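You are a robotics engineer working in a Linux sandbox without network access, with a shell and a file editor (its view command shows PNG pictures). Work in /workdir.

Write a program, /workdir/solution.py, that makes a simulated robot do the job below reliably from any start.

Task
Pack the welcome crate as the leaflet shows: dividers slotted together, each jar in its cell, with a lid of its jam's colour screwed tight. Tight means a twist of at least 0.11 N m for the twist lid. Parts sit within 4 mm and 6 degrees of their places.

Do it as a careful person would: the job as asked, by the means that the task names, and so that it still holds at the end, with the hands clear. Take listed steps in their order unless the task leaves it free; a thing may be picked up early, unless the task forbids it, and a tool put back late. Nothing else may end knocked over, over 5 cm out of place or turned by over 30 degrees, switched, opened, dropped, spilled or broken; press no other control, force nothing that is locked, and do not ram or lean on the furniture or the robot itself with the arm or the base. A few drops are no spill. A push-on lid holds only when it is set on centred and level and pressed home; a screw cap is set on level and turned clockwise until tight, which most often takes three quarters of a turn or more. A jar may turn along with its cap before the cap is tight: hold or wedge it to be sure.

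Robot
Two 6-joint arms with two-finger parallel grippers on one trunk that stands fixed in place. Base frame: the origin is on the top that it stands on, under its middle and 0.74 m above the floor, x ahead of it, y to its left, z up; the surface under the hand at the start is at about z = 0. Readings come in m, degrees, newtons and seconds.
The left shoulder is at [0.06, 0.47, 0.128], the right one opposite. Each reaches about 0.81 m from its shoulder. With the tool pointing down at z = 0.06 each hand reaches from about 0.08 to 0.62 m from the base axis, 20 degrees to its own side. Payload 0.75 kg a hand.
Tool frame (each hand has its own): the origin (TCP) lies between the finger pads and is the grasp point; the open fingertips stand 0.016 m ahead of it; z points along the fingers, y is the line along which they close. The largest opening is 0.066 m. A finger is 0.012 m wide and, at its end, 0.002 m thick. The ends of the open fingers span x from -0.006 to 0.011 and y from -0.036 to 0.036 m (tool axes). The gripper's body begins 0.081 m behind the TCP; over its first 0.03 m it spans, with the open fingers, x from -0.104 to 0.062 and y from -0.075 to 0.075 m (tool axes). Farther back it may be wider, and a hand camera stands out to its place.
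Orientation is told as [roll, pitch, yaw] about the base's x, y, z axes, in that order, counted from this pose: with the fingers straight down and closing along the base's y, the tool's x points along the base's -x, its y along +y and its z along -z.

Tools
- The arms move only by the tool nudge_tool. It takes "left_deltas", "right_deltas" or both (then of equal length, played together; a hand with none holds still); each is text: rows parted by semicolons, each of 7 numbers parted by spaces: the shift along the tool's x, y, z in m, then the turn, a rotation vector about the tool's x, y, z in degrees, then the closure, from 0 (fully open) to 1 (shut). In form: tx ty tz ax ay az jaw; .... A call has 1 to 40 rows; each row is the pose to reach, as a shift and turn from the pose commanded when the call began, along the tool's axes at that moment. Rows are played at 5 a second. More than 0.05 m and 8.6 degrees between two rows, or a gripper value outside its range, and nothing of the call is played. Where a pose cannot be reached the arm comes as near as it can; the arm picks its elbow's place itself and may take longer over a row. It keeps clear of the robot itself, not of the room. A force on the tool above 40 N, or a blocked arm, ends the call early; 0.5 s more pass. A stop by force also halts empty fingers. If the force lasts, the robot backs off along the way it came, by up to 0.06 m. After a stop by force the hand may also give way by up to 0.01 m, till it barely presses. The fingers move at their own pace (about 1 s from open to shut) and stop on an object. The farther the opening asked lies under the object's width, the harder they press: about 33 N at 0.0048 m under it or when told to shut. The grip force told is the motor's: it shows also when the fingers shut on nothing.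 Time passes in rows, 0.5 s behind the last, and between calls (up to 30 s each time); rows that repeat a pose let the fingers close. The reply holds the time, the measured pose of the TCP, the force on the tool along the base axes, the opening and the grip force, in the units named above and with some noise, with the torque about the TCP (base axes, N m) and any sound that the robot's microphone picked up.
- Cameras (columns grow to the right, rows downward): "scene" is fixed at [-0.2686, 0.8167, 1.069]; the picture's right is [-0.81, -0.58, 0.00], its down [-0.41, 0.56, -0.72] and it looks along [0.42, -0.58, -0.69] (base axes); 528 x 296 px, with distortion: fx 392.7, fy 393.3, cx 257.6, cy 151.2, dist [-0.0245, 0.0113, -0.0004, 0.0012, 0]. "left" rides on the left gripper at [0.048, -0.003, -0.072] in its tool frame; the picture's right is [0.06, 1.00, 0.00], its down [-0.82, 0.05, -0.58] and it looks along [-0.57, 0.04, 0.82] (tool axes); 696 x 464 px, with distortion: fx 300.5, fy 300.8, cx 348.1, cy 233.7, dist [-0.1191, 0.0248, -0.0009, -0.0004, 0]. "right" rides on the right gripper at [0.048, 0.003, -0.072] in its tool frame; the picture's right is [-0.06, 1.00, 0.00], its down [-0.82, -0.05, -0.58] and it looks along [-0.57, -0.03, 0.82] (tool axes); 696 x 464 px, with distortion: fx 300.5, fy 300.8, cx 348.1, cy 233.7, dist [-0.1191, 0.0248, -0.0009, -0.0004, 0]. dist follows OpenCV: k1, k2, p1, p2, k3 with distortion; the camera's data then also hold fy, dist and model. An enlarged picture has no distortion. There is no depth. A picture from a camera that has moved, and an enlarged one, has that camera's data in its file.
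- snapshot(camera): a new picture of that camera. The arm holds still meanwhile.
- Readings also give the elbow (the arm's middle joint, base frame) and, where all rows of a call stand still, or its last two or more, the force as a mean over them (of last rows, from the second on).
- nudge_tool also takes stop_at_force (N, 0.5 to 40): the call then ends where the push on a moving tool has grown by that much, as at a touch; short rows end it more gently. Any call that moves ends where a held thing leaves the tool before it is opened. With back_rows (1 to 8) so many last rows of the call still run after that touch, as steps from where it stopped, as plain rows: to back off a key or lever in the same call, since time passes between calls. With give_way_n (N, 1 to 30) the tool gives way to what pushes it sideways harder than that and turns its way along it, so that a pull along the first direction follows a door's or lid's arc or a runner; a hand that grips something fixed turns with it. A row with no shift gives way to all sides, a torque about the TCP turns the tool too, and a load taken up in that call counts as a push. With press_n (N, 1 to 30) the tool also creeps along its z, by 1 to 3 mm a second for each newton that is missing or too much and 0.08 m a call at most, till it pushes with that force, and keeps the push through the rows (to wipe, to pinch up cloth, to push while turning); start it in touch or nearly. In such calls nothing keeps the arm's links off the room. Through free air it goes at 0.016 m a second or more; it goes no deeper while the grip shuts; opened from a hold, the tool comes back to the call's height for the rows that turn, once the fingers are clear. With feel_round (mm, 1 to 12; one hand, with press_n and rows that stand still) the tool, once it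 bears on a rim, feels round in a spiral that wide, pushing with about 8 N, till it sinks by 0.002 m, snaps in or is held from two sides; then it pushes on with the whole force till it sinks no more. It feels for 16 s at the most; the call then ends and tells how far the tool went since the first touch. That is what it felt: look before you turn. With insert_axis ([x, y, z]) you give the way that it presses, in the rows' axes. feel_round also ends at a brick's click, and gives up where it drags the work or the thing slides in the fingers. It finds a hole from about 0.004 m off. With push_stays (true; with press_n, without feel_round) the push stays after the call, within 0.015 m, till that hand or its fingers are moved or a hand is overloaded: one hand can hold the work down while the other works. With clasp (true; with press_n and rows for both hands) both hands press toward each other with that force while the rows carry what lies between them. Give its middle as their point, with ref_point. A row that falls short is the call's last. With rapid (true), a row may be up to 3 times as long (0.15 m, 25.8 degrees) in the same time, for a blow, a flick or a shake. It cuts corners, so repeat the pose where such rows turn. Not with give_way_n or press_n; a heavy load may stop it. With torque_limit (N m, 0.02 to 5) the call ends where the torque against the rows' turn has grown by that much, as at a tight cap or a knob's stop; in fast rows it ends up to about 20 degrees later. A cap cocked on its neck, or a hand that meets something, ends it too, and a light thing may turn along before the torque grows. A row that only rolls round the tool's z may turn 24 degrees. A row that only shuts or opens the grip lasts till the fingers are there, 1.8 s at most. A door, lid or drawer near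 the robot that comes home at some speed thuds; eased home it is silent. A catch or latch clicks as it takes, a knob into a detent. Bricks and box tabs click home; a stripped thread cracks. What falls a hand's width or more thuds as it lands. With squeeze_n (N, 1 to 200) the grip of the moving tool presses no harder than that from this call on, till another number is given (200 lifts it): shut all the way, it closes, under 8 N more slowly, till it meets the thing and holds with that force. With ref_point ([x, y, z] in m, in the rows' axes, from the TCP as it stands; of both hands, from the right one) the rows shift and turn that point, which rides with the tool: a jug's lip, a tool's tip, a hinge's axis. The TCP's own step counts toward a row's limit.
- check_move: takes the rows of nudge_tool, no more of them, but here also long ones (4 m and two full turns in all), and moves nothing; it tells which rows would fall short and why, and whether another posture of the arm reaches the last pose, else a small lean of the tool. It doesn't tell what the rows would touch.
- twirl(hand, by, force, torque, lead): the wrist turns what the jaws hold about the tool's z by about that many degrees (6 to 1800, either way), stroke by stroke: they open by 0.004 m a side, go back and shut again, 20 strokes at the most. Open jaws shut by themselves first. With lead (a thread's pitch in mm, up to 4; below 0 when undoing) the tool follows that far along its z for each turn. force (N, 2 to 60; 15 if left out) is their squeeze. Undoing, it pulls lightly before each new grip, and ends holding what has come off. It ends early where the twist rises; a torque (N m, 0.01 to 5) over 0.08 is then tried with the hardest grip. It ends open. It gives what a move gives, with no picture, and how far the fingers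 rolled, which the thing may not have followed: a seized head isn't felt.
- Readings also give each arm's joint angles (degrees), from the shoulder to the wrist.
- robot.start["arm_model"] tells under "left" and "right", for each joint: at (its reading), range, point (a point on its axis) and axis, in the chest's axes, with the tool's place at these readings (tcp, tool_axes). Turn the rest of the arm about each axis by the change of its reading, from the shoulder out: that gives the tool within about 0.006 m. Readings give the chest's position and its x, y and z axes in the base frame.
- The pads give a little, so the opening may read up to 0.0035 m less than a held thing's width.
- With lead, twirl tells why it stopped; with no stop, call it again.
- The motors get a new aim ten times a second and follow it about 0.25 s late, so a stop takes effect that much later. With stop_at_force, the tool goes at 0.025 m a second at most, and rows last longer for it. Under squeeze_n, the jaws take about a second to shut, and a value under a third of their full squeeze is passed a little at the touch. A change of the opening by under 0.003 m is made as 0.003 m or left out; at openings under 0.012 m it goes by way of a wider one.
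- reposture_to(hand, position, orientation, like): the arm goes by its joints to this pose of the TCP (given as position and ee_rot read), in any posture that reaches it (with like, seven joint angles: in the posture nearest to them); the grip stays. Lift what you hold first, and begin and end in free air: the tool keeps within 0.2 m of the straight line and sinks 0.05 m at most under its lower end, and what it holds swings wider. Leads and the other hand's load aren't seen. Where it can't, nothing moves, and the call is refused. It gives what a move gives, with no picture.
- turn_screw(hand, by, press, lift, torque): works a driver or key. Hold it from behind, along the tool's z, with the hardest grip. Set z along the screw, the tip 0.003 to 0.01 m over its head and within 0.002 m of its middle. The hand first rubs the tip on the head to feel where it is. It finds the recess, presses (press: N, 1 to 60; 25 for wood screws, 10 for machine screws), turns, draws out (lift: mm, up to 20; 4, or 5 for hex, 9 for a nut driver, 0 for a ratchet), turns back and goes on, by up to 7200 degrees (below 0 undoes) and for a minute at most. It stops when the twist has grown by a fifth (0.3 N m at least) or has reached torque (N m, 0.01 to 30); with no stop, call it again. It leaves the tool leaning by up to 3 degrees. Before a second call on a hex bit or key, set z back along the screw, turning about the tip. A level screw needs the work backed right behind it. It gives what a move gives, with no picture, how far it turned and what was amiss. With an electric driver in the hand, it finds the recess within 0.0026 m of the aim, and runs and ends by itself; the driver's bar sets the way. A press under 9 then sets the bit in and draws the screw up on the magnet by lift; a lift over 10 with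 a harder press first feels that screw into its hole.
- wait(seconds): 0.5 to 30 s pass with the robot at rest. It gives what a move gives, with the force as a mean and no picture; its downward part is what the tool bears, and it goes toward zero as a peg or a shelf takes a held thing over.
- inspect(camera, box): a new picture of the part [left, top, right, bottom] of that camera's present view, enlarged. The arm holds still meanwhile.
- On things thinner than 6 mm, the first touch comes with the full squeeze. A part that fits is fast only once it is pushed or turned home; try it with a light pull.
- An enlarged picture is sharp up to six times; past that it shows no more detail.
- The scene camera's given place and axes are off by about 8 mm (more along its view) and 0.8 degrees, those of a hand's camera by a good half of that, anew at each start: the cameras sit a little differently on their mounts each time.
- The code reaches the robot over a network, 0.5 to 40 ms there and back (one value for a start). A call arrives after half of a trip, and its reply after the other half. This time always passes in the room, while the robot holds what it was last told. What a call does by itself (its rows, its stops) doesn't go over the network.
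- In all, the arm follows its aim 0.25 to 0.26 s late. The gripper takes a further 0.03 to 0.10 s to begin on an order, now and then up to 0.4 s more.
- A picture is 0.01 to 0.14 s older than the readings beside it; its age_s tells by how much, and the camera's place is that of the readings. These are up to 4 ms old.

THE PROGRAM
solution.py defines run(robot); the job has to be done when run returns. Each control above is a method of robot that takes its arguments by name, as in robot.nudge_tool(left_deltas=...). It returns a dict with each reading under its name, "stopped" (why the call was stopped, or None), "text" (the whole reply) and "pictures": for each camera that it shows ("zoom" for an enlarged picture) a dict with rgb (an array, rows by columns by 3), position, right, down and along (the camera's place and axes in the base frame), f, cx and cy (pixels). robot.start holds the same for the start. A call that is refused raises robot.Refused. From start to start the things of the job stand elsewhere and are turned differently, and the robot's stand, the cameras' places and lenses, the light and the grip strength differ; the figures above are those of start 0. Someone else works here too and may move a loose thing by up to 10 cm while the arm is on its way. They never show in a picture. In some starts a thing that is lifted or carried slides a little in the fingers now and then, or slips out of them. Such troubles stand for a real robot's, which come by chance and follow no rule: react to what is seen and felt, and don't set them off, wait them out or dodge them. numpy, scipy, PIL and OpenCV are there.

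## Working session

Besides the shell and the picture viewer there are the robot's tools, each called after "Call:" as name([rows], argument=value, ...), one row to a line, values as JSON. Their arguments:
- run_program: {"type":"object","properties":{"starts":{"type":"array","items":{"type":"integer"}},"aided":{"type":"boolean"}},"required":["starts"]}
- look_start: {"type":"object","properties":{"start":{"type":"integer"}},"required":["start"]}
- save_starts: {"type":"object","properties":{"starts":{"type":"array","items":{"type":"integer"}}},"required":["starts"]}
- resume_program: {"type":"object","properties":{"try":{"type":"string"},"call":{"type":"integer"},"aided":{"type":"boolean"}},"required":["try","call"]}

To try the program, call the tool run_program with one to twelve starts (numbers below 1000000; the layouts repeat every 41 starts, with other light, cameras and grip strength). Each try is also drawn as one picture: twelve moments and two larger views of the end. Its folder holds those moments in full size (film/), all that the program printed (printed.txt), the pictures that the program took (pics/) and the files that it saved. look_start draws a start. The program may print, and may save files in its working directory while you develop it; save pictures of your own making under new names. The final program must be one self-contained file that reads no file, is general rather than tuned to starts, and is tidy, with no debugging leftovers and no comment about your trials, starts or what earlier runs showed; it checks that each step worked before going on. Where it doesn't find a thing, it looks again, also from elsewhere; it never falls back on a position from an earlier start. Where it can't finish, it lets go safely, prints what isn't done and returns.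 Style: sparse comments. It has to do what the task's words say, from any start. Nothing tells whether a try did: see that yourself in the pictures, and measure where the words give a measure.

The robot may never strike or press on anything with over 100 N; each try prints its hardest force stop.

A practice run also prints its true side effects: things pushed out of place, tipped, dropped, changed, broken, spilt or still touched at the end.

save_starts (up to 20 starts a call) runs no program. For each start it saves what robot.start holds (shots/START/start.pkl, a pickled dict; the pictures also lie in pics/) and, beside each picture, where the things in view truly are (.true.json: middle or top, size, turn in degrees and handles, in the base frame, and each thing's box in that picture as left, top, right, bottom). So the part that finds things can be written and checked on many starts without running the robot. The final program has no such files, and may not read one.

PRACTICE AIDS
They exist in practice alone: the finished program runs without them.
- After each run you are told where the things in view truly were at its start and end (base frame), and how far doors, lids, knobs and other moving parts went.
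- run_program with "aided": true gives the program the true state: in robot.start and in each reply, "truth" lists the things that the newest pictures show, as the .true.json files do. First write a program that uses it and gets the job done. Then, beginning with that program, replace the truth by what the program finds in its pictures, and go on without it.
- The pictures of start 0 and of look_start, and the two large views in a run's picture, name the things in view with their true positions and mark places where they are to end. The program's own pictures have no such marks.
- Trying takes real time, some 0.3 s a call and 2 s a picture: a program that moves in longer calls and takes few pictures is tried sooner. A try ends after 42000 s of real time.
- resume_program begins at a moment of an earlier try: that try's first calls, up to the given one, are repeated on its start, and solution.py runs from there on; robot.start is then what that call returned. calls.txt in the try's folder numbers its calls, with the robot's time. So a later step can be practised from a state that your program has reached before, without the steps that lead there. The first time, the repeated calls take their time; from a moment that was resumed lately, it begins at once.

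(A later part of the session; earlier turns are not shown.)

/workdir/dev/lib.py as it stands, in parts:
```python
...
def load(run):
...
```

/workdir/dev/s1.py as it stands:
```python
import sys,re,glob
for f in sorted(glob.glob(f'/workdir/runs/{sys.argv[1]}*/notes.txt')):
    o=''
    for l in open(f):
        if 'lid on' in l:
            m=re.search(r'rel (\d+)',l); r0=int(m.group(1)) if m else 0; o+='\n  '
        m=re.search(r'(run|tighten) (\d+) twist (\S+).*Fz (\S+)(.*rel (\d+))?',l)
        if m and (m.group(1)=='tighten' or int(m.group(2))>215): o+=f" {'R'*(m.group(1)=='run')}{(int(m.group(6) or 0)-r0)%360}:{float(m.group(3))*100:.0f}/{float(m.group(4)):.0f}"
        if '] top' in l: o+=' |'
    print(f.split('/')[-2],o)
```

Call:
run_program(starts=[9,29,36,38,0,1,2,3,4,6,8,11], aided=true)

```text
start 9: the program ran to its end; ended at 457 s after 272 calls; force stops 0; side effects: none; picture: runs/022_start9/film.png
truly, at the start (base frame, m): welcome crate middle [0.328, 0.058, 0.023], turned -172.0 degrees; long divider middle [0.517, -0.236, 0.027], turned -118.0 degrees; short divider middle [0.481, -0.218, 0.027], turned -118.0 degrees; short divider middle [0.446, -0.199, 0.027], turned -118.0 degrees; small damson jam jar middle [0.222, 0.438, 0.033], turned 95.0 degrees; small damson jam jar middle [0.27, 0.252, 0.033], turned -52.0 degrees; small gooseberry jam jar middle [0.18, 0.299, 0.033], turned -119.0 degrees; small gooseberry jam jar middle [0.115, 0.103, 0.033], turned -143.0 degrees; small marmalade jar middle [0.206, 0.534, 0.033], turned -117.0 degrees; small marmalade jar middle [0.3, 0.346, 0.033], turned -150.0 degrees; twist lid middle [0.34, -0.108, 0.006], turned 159.0 degrees; twist lid middle [0.092, 0.006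, 0.006], turned 155.0 degrees; twist lid middle [0.123, -0.147, 0.006], turned 50.0 degrees; twist lid middle [0.174, -0.013, 0.006], turned -174.0 degrees; twist lid middle [0.22, -0.431, 0.006], turned -68.0 degrees; twist lid middle [0.221, -0.295, 0.006], turned 52.0 degrees
truly, at the end (base frame, m): welcome crate middle [0.312, -0.002, 0.023], turned -174.0 degrees; long divider middle [0.311, -0.002, 0.025], turned 6.0 degrees; short divider middle [0.342, 0.001, 0.025], turned 97.0 degrees; short divider middle [0.446, -0.197, 0.027], turned -118.0 degrees; small damson jam jar middle [0.222, 0.438, 0.033], turned 95.0 degrees; small damson jam jar middle [0.27, 0.252, 0.033], turned -52.0 degrees; small gooseberry jam jar middle [0.18, 0.299, 0.033], turned -119.0 degrees; small gooseberry jam jar middle [0.115, 0.103, 0.033], turned -143.0 degrees; small marmalade jar middle [0.206, 0.534, 0.033], turned -117.0 degrees; small marmalade jar middle [0.3, 0.346, 0.033], turned -150.0 degrees; twist lid middle [0.34, -0.108, 0.006], turned 159.0 degrees; twist lid middle [0.092, 0.006, 0.006], turned 155.0 degrees; twist lid middle [0.123, -0.147, 0.006], turned 50.0 degrees; twist lid middle [0.174, -0.013, 0.006], turned -174.0 degrees; twist lid middle [0.22, -0.431, 0.006], turned -68.0 degrees; twist lid middle [0.221, -0.295, 0.006], turned 52.0 degrees
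long divider: the divider did not go home
short divider: it slipped out of the fingers
short divider: a divider has been dropped
short divider: a divider has been dropped
short divider: a divider has been dropped
short divider: a divider has been dropped
short divider: a divider has been dropped
short divider: a divider has been dropped
short divider: a divider has been dropped
short divider: a divider has been dropped
short divider: a divider has been dropped
Not done: short divider, damson jar, damson jar, gooseberry jar, gooseberry jar, marmalade jar, marmalade jar, damson lid, damson lid, gooseberry lid, gooseberry lid, marmalade lid, marmalade lid

start 29: the program ran to its end; ended at 1208 s after 881 calls; force stops 0; side effects: none; picture: runs/022_start29/film.png
truly, at the start (base frame, m): welcome crate middle [0.314, 0.141, 0.023], turned 171.0 degrees; long divider middle [0.451, -0.102, 0.027], turned -75.0 degrees; short divider middle [0.413, -0.113, 0.027], turned -75.0 degrees; short divider middle [0.374, -0.124, 0.027], turned -75.0 degrees; small damson jam jar middle [0.447, 0.509, 0.033], turned 134.0 degrees; small damson jam jar middle [0.405, 0.279, 0.033], turned 152.0 degrees; small gooseberry jam jar middle [0.286, 0.376, 0.033], turned 158.0 degrees; small gooseberry jam jar middle [0.429, 0.372, 0.033], turned -166.0 degrees; small marmalade jar middle [0.133, 0.596, 0.033], turned 53.0 degrees; small marmalade jar middle [0.261, 0.585, 0.033], turned 35.0 degrees; twist lid middle [0.077, -0.186, 0.006], turned -91.0 degrees; twist lid middle [0.463, 0.082, 0.006], turned 94.0 degrees; twist lid middle [0.563, -0.13, 0.006], turned 150.0 degrees; twist lid middle [0.176, -0.101, 0.006], turned 141.0 degrees; twist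 lid middle [0.263, -0.076, 0.006], turned 7.0 degrees; twist lid middle [0.373, -0.317, 0.006], turned 56.0 degrees
truly, at the end (base frame, m): welcome crate middle [0.263, 0.038, 0.023], turned 170.0 degrees; long divider middle [0.263, 0.037, 0.025], turned 170.0 degrees; short divider middle [0.232, 0.042, 0.025], turned -99.0 degrees; short divider middle [0.294, 0.032, 0.025], turned 81.0 degrees; small damson jam jar middle [0.207, 0.079, 0.039], turned 21.0 degrees; small damson jam jar middle [0.196, 0.018, 0.039], turned 100.0 degrees; small gooseberry jam jar middle [0.269, 0.065, 0.039], turned -87.0 degrees; small gooseberry jam jar middle [0.259, 0.006, 0.039], turned 118.0 degrees; small marmalade jar middle [0.318, -0.005, 0.039], turned -82.0 degrees; small marmalade jar middle [0.329, 0.059, 0.039], turned -62.0 degrees; twist lid middle [0.196, 0.018, 0.069], turned 123.0 degrees; twist lid middle [0.207, 0.079, 0.069], turned -72.0 degrees; twist lid middle [0.259, 0.006, 0.069], turned 54.0 degrees; twist lid middle [0.269, 0.065, 0.069], turned -169.0 degrees; twist lid middle [0.329, 0.059, 0.069], turned 107.0 degrees; twist lid middle [0.318, -0.005, 0.069], turned -47.0 degrees
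The crate is packed.

start 36: the program ran to its end; ended at 1149 s after 852 calls; force stops 0; side effects: none; picture: runs/022_start36/film.png
truly, at the start (base frame, m): welcome crate middle [0.342, 0.019, 0.023], turned 4.0 degrees; long divider middle [0.486, -0.267, 0.027], turned -109.0 degrees; short divider middle [0.448, -0.254, 0.027], turned -109.0 degrees; short divider middle [0.41, -0.241, 0.027], turned -109.0 degrees; small damson jam jar middle [0.215, -0.108, 0.033], turned -6.0 degrees; small damson jam jar middle [0.332, 0.417, 0.033], turned 173.0 degrees; small gooseberry jam jar middle [0.135, 0.335, 0.033], turned 124.0 degrees; small gooseberry jam jar middle [0.305, 0.217, 0.033], turned -140.0 degrees; small marmalade jar middle [0.4, 0.27, 0.033], turned 103.0 degrees; small marmalade jar middle [0.2, 0.223, 0.033], turned 179.0 degrees; twist lid middle [0.33, -0.119, 0.006], turned 14.0 degrees; twist lid middle [0.271, -0.328, 0.006], turned -8.0 degrees; twist lid middle [0.254, -0.209, 0.006], turned 49.0 degrees; twist lid middle [0.108, -0.207, 0.006], turned -114.0 degrees; twist lid middle [0.155, 0.101, 0.006], turned 165.0 degrees; twist lid middle [0.688, -0.099, 0.006], turned -11.0 degrees
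truly, at the end (base frame, m): welcome crate middle [0.294, 0.008, 0.023], turned 3.0 degrees; long divider middle [0.293, 0.008, 0.025], turned -177.0 degrees; short divider middle [0.262, 0.006, 0.025], turned -84.0 degrees; short divider middle [0.325, 0.009, 0.025], turned -87.0 degrees; small damson jam jar middle [0.232, -0.027, 0.039], turned -24.0 degrees; small damson jam jar middle [0.229, 0.034, 0.039], turned 95.0 degrees; small gooseberry jam jar middle [0.294, -0.024, 0.039], turned 86.0 degrees; small gooseberry jam jar middle [0.288, 0.04, 0.039], turned 166.0 degrees; small marmalade jar middle [0.354, 0.042, 0.039], turned 55.0 degrees; small marmalade jar middle [0.357, -0.021, 0.039], turned 34.0 degrees; twist lid middle [0.229, 0.034, 0.069], turned -153.0 degrees; twist lid middle [0.232, -0.027, 0.069], turned -108.0 degrees; twist lid middle [0.288, 0.04, 0.069], turned -101.0 degrees; twist lid middle [0.294, -0.024, 0.069], turned 84.0 degrees; twist lid middle [0.354, 0.042, 0.069], turned 50.0 degrees; twist lid middle [0.357, -0.021, 0.069], turned -50.0 degrees
damson lid: the damson lid does not show where it was
The crate is packed.

start 38: the program ran to its end; ended at 713 s after 593 calls; force stops 0; side effects: none; picture: runs/022_start38/film.png
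truly, at the start (base frame, m): welcome crate middle [0.235, 0.154, 0.023], turned 28.0 degrees; long divider middle [0.398, -0.025, 0.027], turned -89.0 degrees; short divider middle [0.358, -0.026, 0.027], turned -89.0 degrees; short divider middle [0.318, -0.026, 0.027], turned -89.0 degrees; small damson jam jar middle [0.512, 0.4, 0.033], turned 75.0 degrees; small damson jam jar middle [0.273, 0.456, 0.033], turned 48.0 degrees; small gooseberry jam jar middle [0.367, 0.401, 0.033], turned 45.0 degrees; small gooseberry jam jar middle [0.137, 0.334, 0.033], turned -171.0 degrees; small marmalade jar middle [0.458, 0.189, 0.033], turned 24.0 degrees; small marmalade jar middle [0.266, 0.338, 0.033], turned 151.0 degrees; twist lid middle [0.073, 0.092, 0.006], turned 11.0 degrees; twist lid middle [0.546, -0.087, 0.006], turned 56.0 degrees; twist lid middle [0.453, -0.172, 0.006], turned -169.0 degrees; twist lid middle [0.274, -0.224, 0.006], turned -93.0 degrees; twist lid middle [0.286, -0.369, 0.006], turned -50.0 degrees; twist lid middle [0.089, -0.226, 0.006], turned -8.0 degrees
truly, at the end (base frame, m): welcome crate middle [0.213, 0.066, 0.023], turned 87.0 degrees; long divider middle [0.213, 0.067, 0.025], turned -93.0 degrees; short divider middle [0.214, 0.098, 0.025], turned -5.0 degrees; short divider middle [0.212, 0.035, 0.025], turned 178.0 degrees; small damson jam jar middle [0.185, 0.132, 0.039], turned 13.0 degrees; small damson jam jar middle [0.247, 0.126, 0.039], turned -15.0 degrees; small gooseberry jam jar middle [0.242, 0.066, 0.039], turned -3.0 degrees; small gooseberry jam jar middle [0.18, 0.072, 0.039], turned 171.0 degrees; small marmalade jar middle [0.24, 0.004, 0.039], turned -9.0 degrees; small marmalade jar middle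 [0.179, 0.006, 0.039], turned 103.0 degrees; twist lid middle [0.364, 0.09, 0.006], turned -48.0 degrees; twist lid middle [0.213, -0.111, 0.006], turned 86.0 degrees; twist lid middle [0.453, -0.172, 0.006], turned -169.0 degrees; twist lid middle [0.274, -0.224, 0.006], turned -93.0 degrees; twist lid middle [0.286, -0.369, 0.006], turned -50.0 degrees; twist lid middle [0.089, -0.226, 0.006], turned -8.0 degrees
damson lid: the right arm cannot get the lid to its place
damson lid: the right arm cannot get the lid to its place
damson lid: the right arm cannot get the lid to its place
damson lid: the right arm cannot get the lid to its place
damson lid: the right arm cannot get the lid to its place
damson lid: the right arm cannot get the lid to its place
damson lid: the right arm cannot get the lid to its place
damson lid: the right arm cannot get the lid to its place
damson lid: the right arm cannot get the lid to its place
damson lid: the right arm cannot get the lid to its place
Not done: damson lid, damson lid, gooseberry lid, gooseberry lid, marmalade lid, marmalade lid

start 0: the program ran to its end; ended at 1532 s after 1102 calls; force stops 6, the hardest at 40 N; side effects: none; picture: runs/022_start0/film.png
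truly, at the start (base frame, m): welcome crate middle [0.311, -0.047, 0.023], turned -90.0 degrees; long divider middle [0.475, -0.341, 0.027], turned -120.0 degrees; short divider middle [0.44, -0.321, 0.027], turned -120.0 degrees; short divider middle [0.406, -0.301, 0.027], turned -120.0 degrees; small damson jam jar middle [0.429, 0.14, 0.033], turned -2.0 degrees; small damson jam jar middle [0.064, 0.159, 0.033], turned -18.0 degrees; small gooseberry jam jar middle [0.293, 0.218, 0.033], turned -13.0 degrees; small gooseberry jam jar middle [0.365, 0.404, 0.033], turned -49.0 degrees; small marmalade jar middle [0.456, 0.273, 0.033], turned 74.0 degrees; small marmalade jar middle [0.146, 0.279, 0.033], turned -87.0 degrees; twist lid middle [0.269, -0.264, 0.006], turned -151.0 degrees; twist lid middle [0.086, -0.319, 0.006], turned -24.0 degrees; twist lid middle [0.184, -0.332, 0.006], turned 131.0 degrees; twist lid middle [0.275, -0.407, 0.006], turned -84.0 degrees; twist lid middle [0.111, -0.03, 0.006], turned 168.0 degrees; twist lid middle [0.335, -0.484, 0.006], turned -179.0 degrees
truly, at the end (base frame, m): welcome crate middle [0.228, -0.032, 0.023], turned -90.0 degrees; long divider middle [0.228, -0.032, 0.025], turned -90.0 degrees; short divider middle [0.229, 0.0, 0.025], turned 179.0 degrees; short divider middle [0.228, -0.063, 0.025], turned -179.0 degrees; small damson jam jar middle [0.258, 0.03, 0.039], turned -38.0 degrees; small damson jam jar middle [0.196, 0.031, 0.039], turned -24.0 degrees; small gooseberry jam jar middle [0.198, -0.029, 0.039], turned -61.0 degrees; small gooseberry jam jar middle [0.258, -0.03, 0.039], turned -136.0 degrees; small marmalade jar middle [0.26, -0.094, 0.039], turned 17.0 degrees; small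 marmalade jar middle [0.21, -0.238, 0.026], turned -30.0 degrees; twist lid middle [0.196, 0.031, 0.069], turned 97.0 degrees; twist lid middle [0.258, 0.03, 0.069], turned -167.0 degrees; twist lid middle [0.198, -0.029, 0.069], turned 24.0 degrees; twist lid middle [0.258, -0.03, 0.069], turned -175.0 degrees; twist lid middle [0.26, -0.094, 0.069], turned 73.0 degrees; twist lid middle [0.227, -0.209, 0.026], turned -30.0 degrees
marmalade lid: the lid did not go onto the neck
marmalade lid: the right arm could not get to [ 0.21 -0.03  0.14]
marmalade lid: the right arm could not get to [ 0.21 -0.03  0.14]
marmalade lid: the right arm could not get to [ 0.21 -0.03  0.14]
marmalade lid: the right arm could not get to [ 0.21 -0.03  0.14]
marmalade lid: the right arm could not get to [ 0.21 -0.03  0.14]
marmalade lid: the right arm could not get to [ 0.21 -0.03  0.14]
marmalade lid: the right arm could not get to [ 0.21 -0.03  0.14]
marmalade lid: the right arm could not get to [ 0.21 -0.03  0.14]
marmalade lid: the right arm could not get to [ 0.21 -0.03  0.14]
putting down: the right arm could not get to [ 0.38 -0.03  0.05]
putting down: something is in the way on the table
putting down: something is in the way on the table
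putting down: something is in the way on the table
putting down: it slipped out of the fingers
Not done: marmalade lid

start 1: the program ran to its end; ended at 1053 s after 788 calls; force stops 0; side effects: none; picture: runs/022_start1/film.png
truly, at the start (base frame, m): welcome crate middle [0.34, -0.01, 0.023], turned 104.0 degrees; long divider middle [0.478, -0.26, 0.027], turned -92.0 degrees; short divider middle [0.438, -0.259, 0.027], turned -92.0 degrees; short divider middle [0.398, -0.257, 0.027], turned -92.0 degrees; small damson jam jar middle [0.322, 0.244, 0.033], turned 90.0 degrees; small damson jam jar middle [0.175, 0.215, 0.033], turned 68.0 degrees; small gooseberry jam jar middle [0.345, 0.367, 0.033], turned -126.0 degrees; small gooseberry jam jar middle [0.196, 0.376, 0.033], turned 137.0 degrees; small marmalade jar middle [0.461, 0.263, 0.033], turned -121.0 degrees; small marmalade jar middle [0.529, 0.378, 0.033], turned 107.0 degrees; twist lid middle [0.198, -0.062, 0.006], turned 134.0 degrees; twist lid middle [0.045, -0.339, 0.006], turned -80.0 degrees; twist lid middle [0.351, -0.381, 0.006], turned -103.0 degrees; twist lid middle [0.129, 0.027, 0.006], turned -65.0 degrees; twist lid middle [0.248, -0.227, 0.006], turned -108.0 degrees; twist lid middle [0.044, -0.222, 0.006], turned -80.0 degrees
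truly, at the end (base frame, m): welcome crate middle [0.29, -0.004, 0.023], turned 119.0 degrees; long divider middle [0.291, -0.004, 0.025], turned -61.0 degrees; short divider middle [0.276, 0.023, 0.025], turned -151.0 degrees; short divider middle [0.306, -0.031, 0.025], turned -150.0 degrees; small damson jam jar middle [0.288, 0.065, 0.039], turned 41.0 degrees; small damson jam jar middle [0.232, 0.035, 0.039], turned 34.0 degrees; small gooseberry jam jar middle [0.265, -0.018, 0.039], turned 167.0 degrees; small gooseberry jam jar middle [0.318, 0.011, 0.039], turned 94.0 degrees; small marmalade jar middle [0.347, -0.044, 0.039], turned -30.0 degrees; small marmalade jar middle [0.293, -0.074, 0.039], turned -177.0 degrees; twist lid middle [0.288, 0.065, 0.069], turned -94.0 degrees; twist lid middle [0.232, 0.035, 0.069], turned 137.0 degrees; twist lid middle [0.265, -0.018, 0.069], turned 172.0 degrees; twist lid middle [0.318, 0.011, 0.069], turned -175.0 degrees; twist lid middle [0.293, -0.074, 0.069], turned 142.0 degrees; twist lid middle [0.347, -0.044, 0.069], turned 119.0 degrees
The crate is packed.

start 2: the program ran to its end; ended at 1231 s after 934 calls; force stops 7, the hardest at 40 N; side effects: none; picture: runs/022_start2/film.png
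truly, at the start (base frame, m): welcome crate middle [0.387, -0.037, 0.023], turned -72.0 degrees; long divider middle [0.518, -0.492, 0.027], turned -97.0 degrees; short divider middle [0.479, -0.487, 0.027], turned -97.0 degrees; short divider middle [0.439, -0.482, 0.027], turned -97.0 degrees; small damson jam jar middle [0.243, 0.012, 0.033], turned -8.0 degrees; small damson jam jar middle [0.08, -0.078, 0.033], turned 113.0 degrees; small gooseberry jam jar middle [0.305, 0.221, 0.033], turned -172.0 degrees; small gooseberry jam jar middle [0.091, 0.197, 0.033], turned -155.0 degrees; small marmalade jar middle [0.464, 0.309, 0.033], turned -139.0 degrees; small marmalade jar middle [0.204, 0.099, 0.033], turned -13.0 degrees; twist lid middle [0.221, -0.481, 0.006], turned -132.0 degrees; twist lid middle [0.163, -0.296, 0.006], turned 49.0 degrees; twist lid middle [0.246, -0.247, 0.006], turned 170.0 degrees; twist lid middle [0.233, -0.375, 0.006], turned -87.0 degrees; twist lid middle [0.302, -0.323, 0.006], turned -96.0 degrees; twist lid middle [0.471, -0.203, 0.006], turned 51.0 degrees
truly, at the end (base frame, m): welcome crate middle [0.385, -0.039, 0.023], turned -73.0 degrees; long divider middle [0.385, -0.04, 0.025], turned -73.0 degrees; short divider middle [0.394, -0.069, 0.025], turned -163.0 degrees; short divider middle [0.376, -0.01, 0.025], turned 18.0 degrees; small damson jam jar middle [0.372, -0.11, 0.039], turned -27.0 degrees; small damson jam jar middle [0.434, -0.091, 0.039], turned 66.0 degrees; small gooseberry jam jar middle [0.354, -0.049, 0.039], turned 2.0 degrees; small gooseberry jam jar middle [0.412, -0.028, 0.039], turned 33.0 degrees; small marmalade jar middle [0.335, 0.011, 0.039], turned 174.0 degrees; small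 marmalade jar middle [0.396, 0.029, 0.039], turned -3.0 degrees; twist lid middle [0.434, -0.091, 0.069], turned 178.0 degrees; twist lid middle [0.372, -0.11, 0.069], turned -83.0 degrees; twist lid middle [0.412, -0.028, 0.069], turned 7.0 degrees; twist lid middle [0.354, -0.049, 0.069], turned 173.0 degrees; twist lid middle [0.396, 0.029, 0.069], turned -165.0 degrees; twist lid middle [0.335, 0.011, 0.069], turned -52.0 degrees
damson lid: the damson lid does not show where it was
tightening the lid: the lid would not go tight
The crate is packed.

start 3: the program ran to its end; ended at 2613 s after 1335 calls; force stops 0; side effects: none; picture: runs/022_start3/film.png
truly, at the start (base frame, m): welcome crate middle [0.435, -0.117, 0.023], turned 79.0 degrees; long divider middle [0.521, -0.505, 0.027], turned -111.0 degrees; short divider middle [0.483, -0.49, 0.027], turned -111.0 degrees; short divider middle [0.446, -0.476, 0.027], turned -111.0 degrees; small damson jam jar middle [0.133, 0.055, 0.033], turned 114.0 degrees; small damson jam jar middle [0.204, 0.278, 0.033], turned 45.0 degrees; small gooseberry jam jar middle [0.246, 0.158, 0.033], turned 108.0 degrees; small gooseberry jam jar middle [0.454, 0.076, 0.033], turned 143.0 degrees; small marmalade jar middle [0.343, 0.272, 0.033], turned 43.0 degrees; small marmalade jar middle [0.241, 0.053, 0.033], turned -141.0 degrees; twist lid middle [0.339, -0.592, 0.006], turned 10.0 degrees; twist lid middle [0.462, -0.323, 0.006], turned -102.0 degrees; twist lid middle [0.177, -0.599, 0.006], turned -134.0 degrees; twist lid middle [0.252, -0.331, 0.006], turned -23.0 degrees; twist lid middle [0.123, -0.344, 0.006], turned -135.0 degrees; twist lid middle [0.17, -0.085, 0.006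], turned 20.0 degrees
truly, at the end (base frame, m): welcome crate middle [0.314, -0.053, 0.023], turned 20.0 degrees; long divider middle [0.314, -0.053, 0.025], turned -160.0 degrees; short divider middle [0.343, -0.042, 0.025], turned -70.0 degrees; short divider middle [0.285, -0.064, 0.025], turned -70.0 degrees; small damson jam jar middle [0.382, -0.062, 0.039], turned 88.0 degrees; small damson jam jar middle [0.362, 0.0, 0.039], turned 48.0 degrees; small gooseberry jam jar middle [0.303, -0.024, 0.039], turned 98.0 degrees; small gooseberry jam jar middle [0.324, -0.08, 0.039], turned 118.0 degrees; small marmalade jar middle [0.267, 0.227, 0.026], turned 106.0 degrees; small marmalade jar middle [0.266, -0.105, 0.039], turned -151.0 degrees; twist lid middle [0.339, -0.592, 0.006], turned 10.0 degrees; twist lid middle [0.462, -0.323, 0.006], turned -102.0 degrees; twist lid middle [0.177, -0.599, 0.006], turned -134.0 degrees; twist lid middle [0.252, -0.331, 0.006], turned -23.0 degrees; twist lid middle [0.123, -0.344, 0.006], turned -135.0 degrees; twist lid middle [0.17, -0.085, 0.006], turned 20.0 degrees
long divider: the crate has been moved
marmalade jar: it slipped out of the fingers
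marmalade jar: not found: marmalade jar
marmalade jar: not found: marmalade jar
marmalade jar: not found: marmalade jar
marmalade jar: not found: marmalade jar
marmalade jar: not found: marmalade jar
marmalade jar: not found: marmalade jar
marmalade jar: not found: marmalade jar
marmalade jar: not found: marmalade jar
marmalade jar: not found: marmalade jar
Not done: marmalade jar, damson lid, damson lid, gooseberry lid, gooseberry lid, marmalade lid, marmalade lid

start 4: the program crashed; ended at 41 s after 23 calls; force stops 0; side effects: none; picture: runs/022_start4/film.png
truly, at the start (base frame, m): welcome crate middle [0.37, -0.019, 0.023], turned -174.0 degrees; long divider middle [0.471, -0.357, 0.027], turned -82.0 degrees; short divider middle [0.432, -0.362, 0.027], turned -82.0 degrees; short divider middle [0.392, -0.368, 0.027], turned -82.0 degrees; small damson jam jar middle [0.127, -0.015, 0.033], turned -82.0 degrees; small damson jam jar middle [0.172, -0.125, 0.033], turned -170.0 degrees; small gooseberry jam jar middle [0.124, 0.079, 0.033], turned 142.0 degrees; small gooseberry jam jar middle [0.302, 0.348, 0.033], turned 16.0 degrees; small marmalade jar middle [0.314, 0.119, 0.033], turned 60.0 degrees; small marmalade jar middle [0.181, 0.234, 0.033], turned 3.0 degrees; twist lid middle [0.561, -0.476, 0.006], turned 179.0 degrees; twist lid middle [0.548, -0.328, 0.006], turned 12.0 degrees; twist lid middle [0.308, -0.221, 0.006], turned 156.0 degrees; twist lid middle [0.316, -0.368, 0.006], turned -66.0 degrees; twist lid middle [0.289, -0.529, 0.006], turned -153.0 degrees; twist lid middle [0.213, -0.362, 0.006], turned -17.0 degrees
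truly, at the end (base frame, m): welcome crate middle [0.37, -0.019, 0.023], turned -174.0 degrees; long divider middle [0.471, -0.357, 0.027], turned -82.0 degrees; short divider middle [0.432, -0.362, 0.027], turned -82.0 degrees; short divider middle [0.392, -0.368, 0.027], turned -82.0 degrees; small damson jam jar middle [0.127, -0.015, 0.033], turned -82.0 degrees; small damson jam jar middle [0.172, -0.125, 0.033], turned -170.0 degrees; small gooseberry jam jar middle [0.124, 0.079, 0.033], turned 142.0 degrees; small gooseberry jam jar middle [0.302, 0.348, 0.033], turned 16.0 degrees; small marmalade jar middle [0.314, 0.119, 0.033], turned 60.0 degrees; small marmalade jar middle [0.181, 0.234, 0.033], turned 3.0 degrees; twist lid middle [0.561, -0.476, 0.006], turned 179.0 degrees; twist lid middle [0.548, -0.328, 0.006], turned 12.0 degrees; twist lid middle [0.308, -0.221, 0.006], turned 156.0 degrees; twist lid middle [0.316, -0.368, 0.006], turned -66.0 degrees; twist lid middle [0.289, -0.529, 0.006], turned -153.0 degrees; twist lid middle [0.213, -0.362, 0.006], turned -17.0 degrees
looking round: the left arm could not get to [0.34 0.42 0.26]
looking round: the left arm could not get to [0.34 0.42 0.26]
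Traceback (most recent call last):
  File "solution.py", line 2211, in run
    try: _inner(_T)
         ~~~~~~^^^^
  File "solution.py", line 2150, in run
    packer.finish()
    ~~~~~~~~~~~~~^^
  File "solution.py", line 2143, in finish
    self.attempt("parking", self.park, arm)
    ~~~~~~~~~~~~^^^^^^^^^^^^^^^^^^^^^^^^^^^
  File "solution.py", line 2111, in attempt
    step(*arguments)
    ~~~~^^^^^^^^^^^^
  File "solution.py", line 1252, in park
    self.go(arm, pose(T[:3, 3], rz(yaw_of(T @ pose(R=DOWN))) @ self.swing(arm) @ DOWN))
    ~~~~~~~^^^^^^^^^^^^^^^^^^^^^^^^^^^^^^^^^^^^^^^^^^^^^^^^^^^^^^^^^^^^^^^^^^^^^^^^^^^^
  File "solution.py", line 1242, in go
    arm.follow(rising(arm, arm.hand, 0.16 - arm.hand[2, 3]))
    ~~~~~~~~~~^^^^^^^^^^^^^^^^^^^^^^^^^^^^^^^^^^^^^^^^^^^^^^
  File "solution.py", line 327, in follow
    return self.play(aims, **options)
           ~~~~~~~~~^^^^^^^^^^^^^^^^^
  File "solution.py", line 300, in play
    poses, before = [], self.backward(self.aim)
                        ~~~~~~~~~~~~~^^^^^^^^^^
  File "solution.py", line 188, in backward
    w = T[:3, 3] - T[:3, 2] * HAND - self.shoulder
        ~^^^^^^^
TypeError: 'NoneType' object is not subscriptable

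start 6: the program ran to its end; ended at 1130 s after 818 calls; force stops 0; side effects: none; picture: runs/022_start6/film.png
truly, at the start (base frame, m): welcome crate middle [0.266, 0.076, 0.023], turned 81.0 degrees; long divider middle [0.509, -0.316, 0.027], turned -83.0 degrees; short divider middle [0.469, -0.321, 0.027], turned -83.0 degrees; short divider middle [0.43, -0.325, 0.027], turned -83.0 degrees; small damson jam jar middle [0.31, -0.117, 0.033], turned 141.0 degrees; small damson jam jar middle [0.333, 0.249, 0.033], turned 121.0 degrees; small gooseberry jam jar middle [0.053, 0.094, 0.033], turned -113.0 degrees; small gooseberry jam jar middle [0.501, 0.374, 0.033], turned 47.0 degrees; small marmalade jar middle [0.445, 0.14, 0.033], turned -157.0 degrees; small marmalade jar middle [0.047, 0.299, 0.033], turned 73.0 degrees; twist lid middle [0.354, -0.271, 0.006], turned -80.0 degrees; twist lid middle [-0.018, -0.207, 0.006], turned 169.0 degrees; twist lid middle [0.431, -0.105, 0.006], turned 104.0 degrees; twist lid middle [0.222, -0.171, 0.006], turned -65.0 degrees; twist lid middle [0.316, -0.363, 0.006], turned -114.0 degrees; twist lid middle [0.202, -0.097, 0.006], turned -95.0 degrees
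truly, at the end (base frame, m): welcome crate middle [0.208, 0.046, 0.023], turned 96.0 degrees; long divider middle [0.208, 0.046, 0.025], turned -84.0 degrees; short divider middle [0.211, 0.015, 0.025], turned -174.0 degrees; short divider middle [0.205, 0.077, 0.025], turned 6.0 degrees; small damson jam jar middle [0.245, -0.013, 0.039], turned 126.0 degrees; small damson jam jar middle [0.184, -0.018, 0.039], turned 69.0 degrees; small gooseberry jam jar middle [0.237, 0.051, 0.039], turned 120.0 degrees; small gooseberry jam jar middle [0.175, 0.044, 0.039], turned -42.0 degrees; small marmalade jar middle [0.17, 0.105, 0.039], turned 152.0 degrees; small marmalade jar middle [0.23, 0.113, 0.039], turned 82.0 degrees; twist lid middle [0.184, -0.018, 0.069], turned -163.0 degrees; twist lid middle [0.245, -0.013, 0.069], turned -5.0 degrees; twist lid middle [0.237, 0.051, 0.069], turned 3.0 degrees; twist lid middle [0.175, 0.044, 0.069], turned 178.0 degrees; twist lid middle [0.23, 0.113, 0.069], turned 161.0 degrees; twist lid middle [0.17, 0.105, 0.069], turned 141.0 degrees
long divider: the crate has been moved
The crate is packed.

start 8: the program ran to its end; ended at 1815 s after 1446 calls; force stops 38, the hardest at 40 N; side effects: none; picture: runs/022_start8/film.png
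truly, at the start (base frame, m): welcome crate middle [0.285, -0.031, 0.023], turned -86.0 degrees; long divider middle [0.404, -0.311, 0.027], turned -119.0 degrees; short divider middle [0.369, -0.292, 0.027], turned -119.0 degrees; short divider middle [0.334, -0.272, 0.027], turned -119.0 degrees; small damson jam jar middle [0.379, 0.166, 0.033], turned 147.0 degrees; small damson jam jar middle [0.322, 0.403, 0.033], turned 62.0 degrees; small gooseberry jam jar middle [0.203, 0.379, 0.033], turned 43.0 degrees; small gooseberry jam jar middle [0.057, 0.273, 0.033], turned -125.0 degrees; small marmalade jar middle [0.424, 0.055, 0.033], turned 7.0 degrees; small marmalade jar middle [0.371, 0.297, 0.033], turned 158.0 degrees; twist lid middle [0.213, -0.236, 0.006], turned 50.0 degrees; twist lid middle [0.117, -0.151, 0.006], turned 109.0 degrees; twist lid middle [0.432, -0.07, 0.006], turned -99.0 degrees; twist lid middle [0.1, -0.07, 0.006], turned -168.0 degrees; twist lid middle [0.094, 0.133, 0.006], turned 106.0 degrees; twist lid middle [0.666, -0.248, 0.006], turned -141.0 degrees
truly, at the end (base frame, m): welcome crate middle [0.283, -0.032, 0.023], turned -87.0 degrees; long divider middle [0.283, -0.031, 0.025], turned -87.0 degrees; short divider middle [0.285, -0.063, 0.025], turned -177.0 degrees; short divider middle [0.282, 0.0, 0.025], turned -177.0 degrees; small damson jam jar middle [0.316, -0.09, 0.039], turned 113.0 degrees; small damson jam jar middle [0.256, -0.094, 0.039], turned 162.0 degrees; small gooseberry jam jar middle [0.251, -0.031, 0.039], turned -5.0 degrees; small gooseberry jam jar middle [0.312, -0.032, 0.039], turned 14.0 degrees; small marmalade jar middle [0.308, 0.033, 0.039], turned -11.0 degrees; small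 marmalade jar middle [0.249, 0.03, 0.039], turned 112.0 degrees; twist lid middle [0.316, -0.09, 0.069], turned -92.0 degrees; twist lid middle [0.256, -0.094, 0.069], turned -29.0 degrees; twist lid middle [0.251, -0.031, 0.069], turned 161.0 degrees; twist lid middle [0.312, -0.032, 0.069], turned -99.0 degrees; twist lid middle [0.249, 0.03, 0.069], turned -3.0 degrees; twist lid middle [0.308, 0.033, 0.069], turned 179.0 degrees
damson lid: the damson lid does not show where it was
tightening the lid: the lid would not go tight
tightening the lid: the lid would not go tight
tightening the lid: the lid would not go tight
tightening the lid: the lid would not go tight
tightening the lid: the lid would not go tight
tightening the lid: the lid would not go tight
tightening the lid: the lid would not go tight
The crate is packed.

start 11: the program ran to its end; ended at 1214 s after 858 calls; force stops 0; side effects: none; picture: runs/022_start11/film.png
truly, at the start (base frame, m): welcome crate middle [0.218, -0.164, 0.023], turned 41.0 degrees; long divider middle [0.465, -0.384, 0.027], turned -65.0 degrees; short divider middle [0.429, -0.401, 0.027], turned -65.0 degrees; short divider middle [0.393, -0.418, 0.027], turned -65.0 degrees; small damson jam jar middle [0.445, 0.114, 0.033], turned -66.0 degrees; small damson jam jar middle [0.192, 0.333, 0.033], turned 118.0 degrees; small gooseberry jam jar middle [0.367, 0.249, 0.033], turned 23.0 degrees; small gooseberry jam jar middle [0.207, 0.208, 0.033], turned -173.0 degrees; small marmalade jar middle [0.468, -0.078, 0.033], turned -141.0 degrees; small marmalade jar middle [0.356, 0.113, 0.033], turned 11.0 degrees; twist lid middle [0.209, -0.624, 0.006], turned 138.0 degrees; twist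 lid middle [0.283, -0.534, 0.006], turned 33.0 degrees; twist lid middle [0.577, -0.472, 0.006], turned -129.0 degrees; twist lid middle [0.034, -0.337, 0.006], turned -36.0 degrees; twist lid middle [0.314, -0.406, 0.006], turned 11.0 degrees; twist lid middle [0.39, -0.17, 0.006], turned -116.0 degrees
truly, at the end (base frame, m): welcome crate middle [0.246, -0.058, 0.023], turned 42.0 degrees; long divider middle [0.246, -0.058, 0.025], turned 42.0 degrees; short divider middle [0.27, -0.038, 0.025], turned 132.0 degrees; short divider middle [0.223, -0.079, 0.025], turned 132.0 degrees; small damson jam jar middle [0.312, -0.041, 0.039], turned 41.0 degrees; small damson jam jar middle [0.272, 0.005, 0.039], turned 79.0 degrees; small gooseberry jam jar middle [0.266, -0.083, 0.039], turned -165.0 degrees; small gooseberry jam jar middle [0.226, -0.036, 0.039], turned 156.0 degrees; small marmalade jar middle [0.22, -0.124, 0.039], turned -127.0 degrees; small marmalade jar middle [0.18, -0.075, 0.039], turned -64.0 degrees; twist lid middle [0.272, 0.005, 0.069], turned 115.0 degrees; twist lid middle [0.312, -0.041, 0.069], turned -10.0 degrees; twist lid middle [0.266, -0.083, 0.069], turned 159.0 degrees; twist lid middle [0.226, -0.036, 0.069], turned 161.0 degrees; twist lid middle [0.22, -0.124, 0.069], turned -65.0 degrees; twist lid middle [0.18, -0.075, 0.069], turned 146.0 degrees
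damson jar: the jar has been moved
The crate is packed.
```

```bash
cd /workdir; cat runs/022_start4/notes.txt | cut -c1-250 | head -5; sed -n 1,12p runs/022_start4/calls.txt | cut -c1-260; python - <<'E'
import pickle
log=pickle.load(open('/workdir/runs/022_start4/log.pkl','rb'))
for n,a,r in log[:8]: print(n, r.get('left_position'), r.get('left_ee_rot'), r.get('left_joint angles'), r.get('refused'))
E
grep -n -B8 -A3 "left the tool" runs/022_start9/notes.txt runs/022_start3/notes.txt | cut -c1-230
```

```text
[2] CUT ['stopped in row 23 (left hand): the arm was blocked; the commanded pose is now the measured one'] [494.5 204.4 261.2]
[3] CUT ['left hand out of reach, approached as far as the arm can: row 1 (row 1: joint 3, 5 at its end (1 is at the shoulder); short by 0.012 m and 1.0 degrees)'] [494.5 204.5 261.2]
[5] CUT ['stopped in row 14 (left hand): the arm was blocked; the commanded pose is now the measured one'] [518.3 259.  276.4]
[6] CUT ['left hand out of reach, approached as far as the arm can: row 1 (row 1: joint 3, 5 at its end (1 is at the shoulder); short by 0.013 m and 1.0 degrees)'] [518.3 258.9 276.4]
[8] CUT ['stopped in row 13 (left hand): the arm was blocked; the commanded pose is now the measured one'] [530.5 299.3 289.8]
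1 0.9 s reposture_to
2 6.5 s nudge_tool
3 7.3 s nudge_tool
4 8.4 s reposture_to
5 12.2 s nudge_tool
6 12.9 s nudge_tool
7 14.1 s reposture_to
8 17.7 s nudge_tool
9 18.8 s reposture_to
10 22.2 s nudge_tool
11 22.9 s nudge_tool
12 24.0 s reposture_to
start [0.2915, -0.0084, 0.201] [2.5, 1.2, 0.0] [64.2, 53.4, 0.0, 8.5, 0.0, 120.9, 64.1] None
reposture_to [0.2912, -0.0083, 0.2031] [2.3, 1.1, 0.0] [64.2, 51.8, 0.0, 11.3, 0.0, 119.5, 64.1] None
nudge_tool [0.4945, 0.2044, 0.2612] [0.0, -1.9, -5.8] [31.8, 50.4, 0.0, 1.0, -1.0, 127.0, 25.3] None
nudge_tool [0.4945, 0.2045, 0.2612] [0.0, -1.9, -5.8] [31.8, 50.4, 0.0, 1.0, -1.0, 126.9, 25.3] None
reposture_to [0.4946, 0.2044, 0.2669] [-0.2, -2.4, -5.8] [31.8, 48.0, 0.0, 4.8, -1.0, 125.0, 25.3] None
nudge_tool [0.5183, 0.259, 0.2764] [-0.6, -3.2, -7.4] [24.9, 48.3, 0.0, 1.8, -0.5, 126.8, 17.1] None
nudge_tool [0.5183, 0.2589, 0.2764] [-0.6, -3.2, -7.4] [24.9, 48.3, 0.0, 1.8, -0.5, 126.8, 17.1] None
reposture_to [0.5208, 0.2579, 0.2685] [-0.2, -2.0, -7.4] [24.9, 46.8, 0.0, 6.7, -0.5, 124.6, 17.1] None
runs/022_start9/notes.txt-94-[250] done TRUE der(1,-0,25 y0) der(-30,0,25 y1)
runs/022_start9/notes.txt-95-[250] ===== short divider t 416.8
runs/022_start9/notes.txt-96-[254] measure rack 1.00 0.71 [ 0.05 -0.44  0.18] -0.07550427014881839 doubt [0.38 0.53 0.1 ]
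runs/022_start9/notes.txt-97-[258] measure rack 0.89 0.69 [-0.18 -0.25  0.65] 0.05504534675547047 doubt [0.5  0.71 0.09]
runs/022_start9/notes.txt-98-[259]   lower [-0.48 -0.78 -1.63] Fz 5.7
runs/022_start9/notes.txt-99-[260]   lower [-0.51 -0.28 -2.33] Fz 5.0
runs/022_start9/notes.txt-100-[261]   lower [ 0.16  0.21 -1.64] Fz 5.9
runs/022_start9/notes.txt-101-[267] grab divider right 0 [ 1.03 -0.21 -0.36] width 5.3
runs/022_start9/notes.txt:102:[268] CUT ['stopped in row 5 (right hand): the held thing left the tool; the commanded pose is now the measured one'] [ 454.32 -178.45   90.1 ]
runs/022_start9/notes.txt-103-[268] TROUBLE short divider it slipped out of the fingers
runs/022_start9/notes.txt-104-[268] ===== short divider t 437.3
runs/022_start9/notes.txt-105-[268] TROUBLE short divider a divider has been dropped
--
runs/022_start3/notes.txt-206-[436] ===== marmalade jar t 552.8
runs/022_start3/notes.txt-207-[442] measure jar 1.00 1.00 [-0.05  0.03  0.62] -1.6952818851511704e-19 doubt [0.27 0.27 3.98]
runs/022_start3/notes.txt-208-[446] measure jar 1.00 1.00 [ 0.1  -0.02 -0.26] 1.4871779705756427e-19 doubt [0.26 0.26 3.98]
runs/022_start3/notes.txt-209-[447]   lower [-0.23 -0.29  0.88] Fz 5.8
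runs/022_start3/notes.txt-210-[448]   lower [-0.14  0.86  2.35] Fz 6.2
runs/022_start3/notes.txt-211-[449]   lower [0.22 0.24 1.96] Fz 5.6
runs/022_start3/notes.txt-212-[453] grab jar left 0 [-0.41  0.28  0.16] width 41.5
runs/022_start3/notes.txt-213-[456] in hand jar 0.95 1.00 [-1.29  0.24  0.39] [ 0.07 -0.84  0.  ] doubt [0.52 0.24 0.33 0.24 0.34 0.99] w 41.5 TRUE [ 5.6 -1.6 -0.7] tilt 0
runs/022_start3/notes.txt:214:[457] CUT ['stopped in row 8 (left hand): the held thing left the tool; the commanded pose is now the measured one'] [350.44 211.06 178.74]
runs/022_start3/notes.txt-215-[457] TROUBLE marmalade jar it slipped out of the fingers
runs/022_start3/notes.txt-216-[457] ===== marmalade jar t 580.3
runs/022_start3/notes.txt-217-[463] search left [0.48 0.23 0.25] 417.4891769266997
```

```bash
cd /workdir && grep -n -B14 -A12 "lid did not go" runs/022_start0/notes.txt | cut -c1-250; echo; grep -h "leaflet" runs/022_*/notes.txt | cut -c1-150; grep -h "] seat" runs/022_start0/notes.txt | cut -c1-100; grep -h "] top\|lid on" runs/022_start0/notes.txt | cut -c1-100
```

```text
384-[797] ===== marmalade lid t 1062.0
385-[801] measure lid 1.00 1.00 [0.04 0.42 0.79] -2.64263758001758e-16 doubt [0.2  0.09 3.21]
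386-[805] measure lid 1.00 1.00 [-0.52  0.23  0.81] 4.153559131959853e-18 doubt [0.1  0.07 3.98]
387-[806]   lower [-0.65 -1.23  0.5 ] Fz 6.8
388-[807]   lower [-1.06  0.09 -0.23] Fz 5.5
389-[808]   lower [-1.17  0.61  1.57] Fz 5.1
390-[814] grab lid right 0 [ 0.04 -0.17 -0.77] width 47.2
391-[817] in hand lid 0.97 0.77 [0.27 0.5  0.24] [-0.14 -0.13  0.  ] doubt [0.14 0.08 0.28 0.72 1.02 0.99] w 47.2 TRUE [ 5.5 -0.1 -0.2] tilt 0
392-[822] in hand lid 0.90 0.80 [-0.22 -0.27  0.19] [-0.02  0.27 -0.  ] doubt [0.14 0.08 0.27 0.69 0.95 0.99] w 47.2 TRUE [-3.  -2.8  0.3] tilt 0
393-[822] jar in cell 0.97 1.00 [-0.41 -0.45  0.01] [0.38 0.6  0.99]
394-[824]   lower [ 1.09 -0.04 -0.43] Fz 4.0
395-[825]   lower [ 0.08 -0.03  0.01] Fz 5.6
396-[826]   lower [0.17 0.12 3.96] Fz 11.8
397-[827]   lower [0.3  0.12 3.86] Fz 16.1
398:[828] TROUBLE marmalade lid the lid did not go onto the neck
399-[828] ===== marmalade lid t 1104.5
400-[832] in hand lid 0.92 0.79 [0.02 0.35 2.63] [ 0.2   2.57 -0.01] doubt [0.16 0.09 0.32 0.66 0.93 0.99] w 46.5 TRUE [-3.3 -3.   3.1] tilt 1
401-[832] jar in cell 0.00 1.00 [0. 0. 0.] [3. 3. 1.]
402-[836] in hand lid 1.00 0.78 [-0.26 -0.06  0.52] [ 0.27 -1.34 -0.01] doubt [0.14 0.08 0.28 0.71 0.92 0.99] w 46.5 TRUE [-3.5 -3.2 -0. ] tilt 1
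403-[836] jar in cell 0.00 1.00 [0. 0. 0.] [3. 3. 1.]
404-[840] measure crate 0.99 0.51 [-0.17 -0.33  0.32] 0.10189271122600733 doubt [0.06 0.12 0.05]
405-[843] in hand lid 0.86 0.77 [-0.16  0.02  0.54] [ 0.28 -1.84  0.  ] doubt [0.16 0.08 0.3  0.72 1.07 0.99] w 46.5 TRUE [-3.8  1.8 -0.3] tilt 1
406-[843] jar in cell 0.00 1.00 [0.41 3.67 0.25] [3. 3. 1.]
407-[850] TROUBLE marmalade lid the right arm could not get to [ 0.21 -0.03  0.14]
408-[850] ===== marmalade lid t 1140.7
409-[856] in hand lid 0.87 0.78 [ 0.16 -0.05 -0.36] [-0.35  2.21  0.01] doubt [0.17 0.09 0.32 0.67 0.99 0.99] w 46.5 TRUE [-2.8 -3.7 -1. ] tilt 2
410-[856] jar in cell 0.00 1.00 [0. 0. 0.] [3. 3. 1.]

[45] leaflet 0.9706137 [0.61 0.05] [array([-0.13,  0.26]), array([0.47, 0.56])]
[44] leaflet 0.89783496 [0.67 0.11] [array([ 0.08, -0.04]), array([0.25, 0.  ])]
[44] leaflet 0.84394795 [ 0.65 -0.1 ] [array([0.06, 0.04]), array([-0.01,  0.08])]
[44] leaflet 0.953984 [ 0.66 -0.12] [array([ 0.25, -0.02]), array([ 0.02, -0.01])]
[48] leaflet 0.84261596 [0.64 0.21] [array([ 0.36, -0.43]), array([-0.12,  0.02])]
[46] leaflet 0.86364007 [ 0.65 -0.1 ] [array([0.14, 0.08]), array([-0.31, -0.17])]
[46] leaflet 0.8318813 [0.61 0.18] [array([0.28, 0.01]), array([-0.13,  0.08])]
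[44] leaflet 0.5661372 [0.68 0.19] [array([ 0.46, -0.1 ]), array([-0.1 , -0.02])]
[45] leaflet 0.9796241 [0.61 0.01] [array([ 0.32, -0.14]), array([-0.08,  0.01])]
[44] leaflet 0.90052575 [0.6  0.03] [array([-0.01,  0.08]), array([-0.12, -0.28])]
[46] leaflet 0.72249454 [0.56 0.14] [array([-0.11,  0.32]), array([-0.1 , -0.49])]
[130] seat [ 3.44 -0.66 -0.54] F [5.1, 12.6, 14.9]
[178] seat [ 0.89 -1.9   0.56] F [3.4, 10.4, 16.8]
[231] seat [-0.2  -0.98  0.38] F [0.1, 0.0, 10.5]
[273] seat [-0.55 -1.17  0.62] F [3.9, -9.0, 14.2]
[316] seat [-0.47 -0.87  0.32] F [0.8, -4.4, 8.0]
[362] seat [-3.13 -1.2   0.22] F [9.1, -19.4, 12.7]
[407] seat [ 0.8  -0.08  5.29] F [5.9, -19.2, 13.3]
[455] seat [-0.58  0.59  0.39] F [-0.6, 3.6, 1.2]
[502] seat [ 0.49 -0.67  0.58] F [1.2, -8.9, 11.1]
[545] lid on [-0.02 -0.42  1.82] TRUE lid [ 1.  0. 33.] t1 jar y-16 rel 220
[563] top [ 1.04 -1.47  1.58] Fz 36.7 w 36.6
[607] lid on [ 0.16 -0.3   0.44] TRUE lid [ 0.  0. 33.] t0 jar y-3 rel 329
[620] top [1.18 0.82 1.39] Fz 32.5 w 36.6
[664] lid on [-0.53 -0.48  0.5 ] TRUE lid [ 0.  0. 33.] t0 jar y-109 rel 128
[677] top [ 2.01 -0.22  1.26] Fz 25.5 w 37.6
[719] lid on [ 0.5  -0.39  0.36] TRUE lid [ 0.  0. 33.] t1 jar y-42 rel 4
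[732] top [-0.05 -1.16  1.22] Fz 32.0 w 37.3
[771] lid on [ 0.91 -1.01 -0.01] TRUE lid [ 0.  0. 33.] t1 jar y29 rel 34
[789] top [0.93 0.21 0.96] Fz 25.3 w 37.0
```

```bash
cd /workdir && python dev/s1.py 022_start8 | cut -c1-330; python dev/s1.py 022_start2/ 2>/dev/null| cut -c1-330;  python dev/s1.py 022_start2 | cut -c1-330; grep -A22 "lid on" runs/022_start8/notes.txt | grep -B14 -A6 -m2 CUT | cut -c1-200
```

```text
022_start8 
   | 105:9/31 113:8/33 121:5/28 145:8/34 153:-1/28 178:-6/23 200:-2/25 224:3/26 248:9/26 255:6/21 260:10/23 264:7/22 265:8/23 | 270:20/28 270:19/32 270:18/30
   R250:19/15 | 257:5/23 263:12/26 265:14/30 270:13/24 271:15/25 270:22/31 270:19/28
   R249:17/16 | 257:11/22 260:8/22 262:14/22 262:11/24 265:18/34 270:20/31
   R181:10/11 | 188:-0/14 196:-3/19 204:-1/20 212:2/19 220:4/19 228:2/23 236:2/23 244:3/24 252:8/24 258:9/19 260:7/18 261:14/27 262:10/17 267:16/17 | 270:8/18 270:11/26 | 270:6/15 270:10/22 270:12/22 270:15/26 270:11/22 | | 270:15/27 270:10/22 | 270:12/28 270:11/17 270:14/25 270:11/26 270:18/31 | 270:12/24 270:6/15 270:12/23 270
   R248:19/13 | 255:15/22 262:12/24 265:12/24 269:22/32 270:18/31 269:17/29
   R249:17/16 | 256:12/22 262:12/21 265:14/28 270:15/29 270:12/22 270:18/27
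022_start2 
   R248:10/16 | 255:10/22 261:6/22 264:16/21 266:17/26 268:12/23 270:15/27 270:18/28
   R250:14/17 | 257:10/20 260:11/21 262:10/20 269:14/25 270:17/28 271:17/35
   | 147:5/20 171:-1/27 195:-2/24 218:-2/21 242:3/21 250:5/22 258:9/21 263:13/22 263:12/26 269:16/23 271:15/25 270:16/27
   R215:9/12 | 223:-1/26 231:2/25 239:0/24 247:5/26 254:10/13 259:10/14 260:8/14 261:11/20 262:13/24 264:14/29 | 270:11/26 270:14/24 270:12/30 270:13/30 270:10/28 | | | 270:12/30 270:16/29 270:13/28 270:12/29 270:6/29 270:10/25 270:18/28 270:11/29 270:16/29 270:8/30 270:11/20 270:11/25 270:12/21 270:17/31 270:15/31
   R237:7/2 | 245:1/28 252:4/14 258:13/21 261:13/19 264:11/22 264:12/22 266:14/26 269:14/26 | | 271:10/20 270:12/26 270:12/25 270:14/28 271:16/28 | | 271:9/24 271:14/26 270:12/26 270:11/22 271:16/25 | | 271:14/16 270:11/14 270:9/21 270:16/20 271:17/25 271:14/26
   R249:15/20 | 257:7/24 262:10/25 266:14/27 269:12/32 270:13/29 270:14/20 270:18/35
022_start29 
   R249:9/19 | 256:6/24 263:15/24 270:14/24 271:16/26 271:21/28 271:17/30
   R248:12/12 | 255:6/22 263:15/23 270:15/22 270:25/25
   R93:8/12 | 101:6/21 109:-1/6 116:3/12 124:2/21 132:2/7 140:4/21 148:2/18 156:5/12 164:1/14 172:4/17 180:-2/8 188:2/17 196:2/7 203:2/6 211:5/20 219:2/6 227:2/6 235:5/20 241:6/22 250:7/17 255:6/10 256:6/4 259:8/6 259:11/9 262:15/18 | 265:15/13 270:20/29
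   R246:12/14 | 254:11/24 260:15/23 268:19/20 271:18/19 271:22/27
   R247:9/20 | 254:7/25 262:11/25 270:18/28 270:27/27
   R244:15/15 | 251:3/14 258:14/27 265:19/25 271:18/23 271:24/25
```

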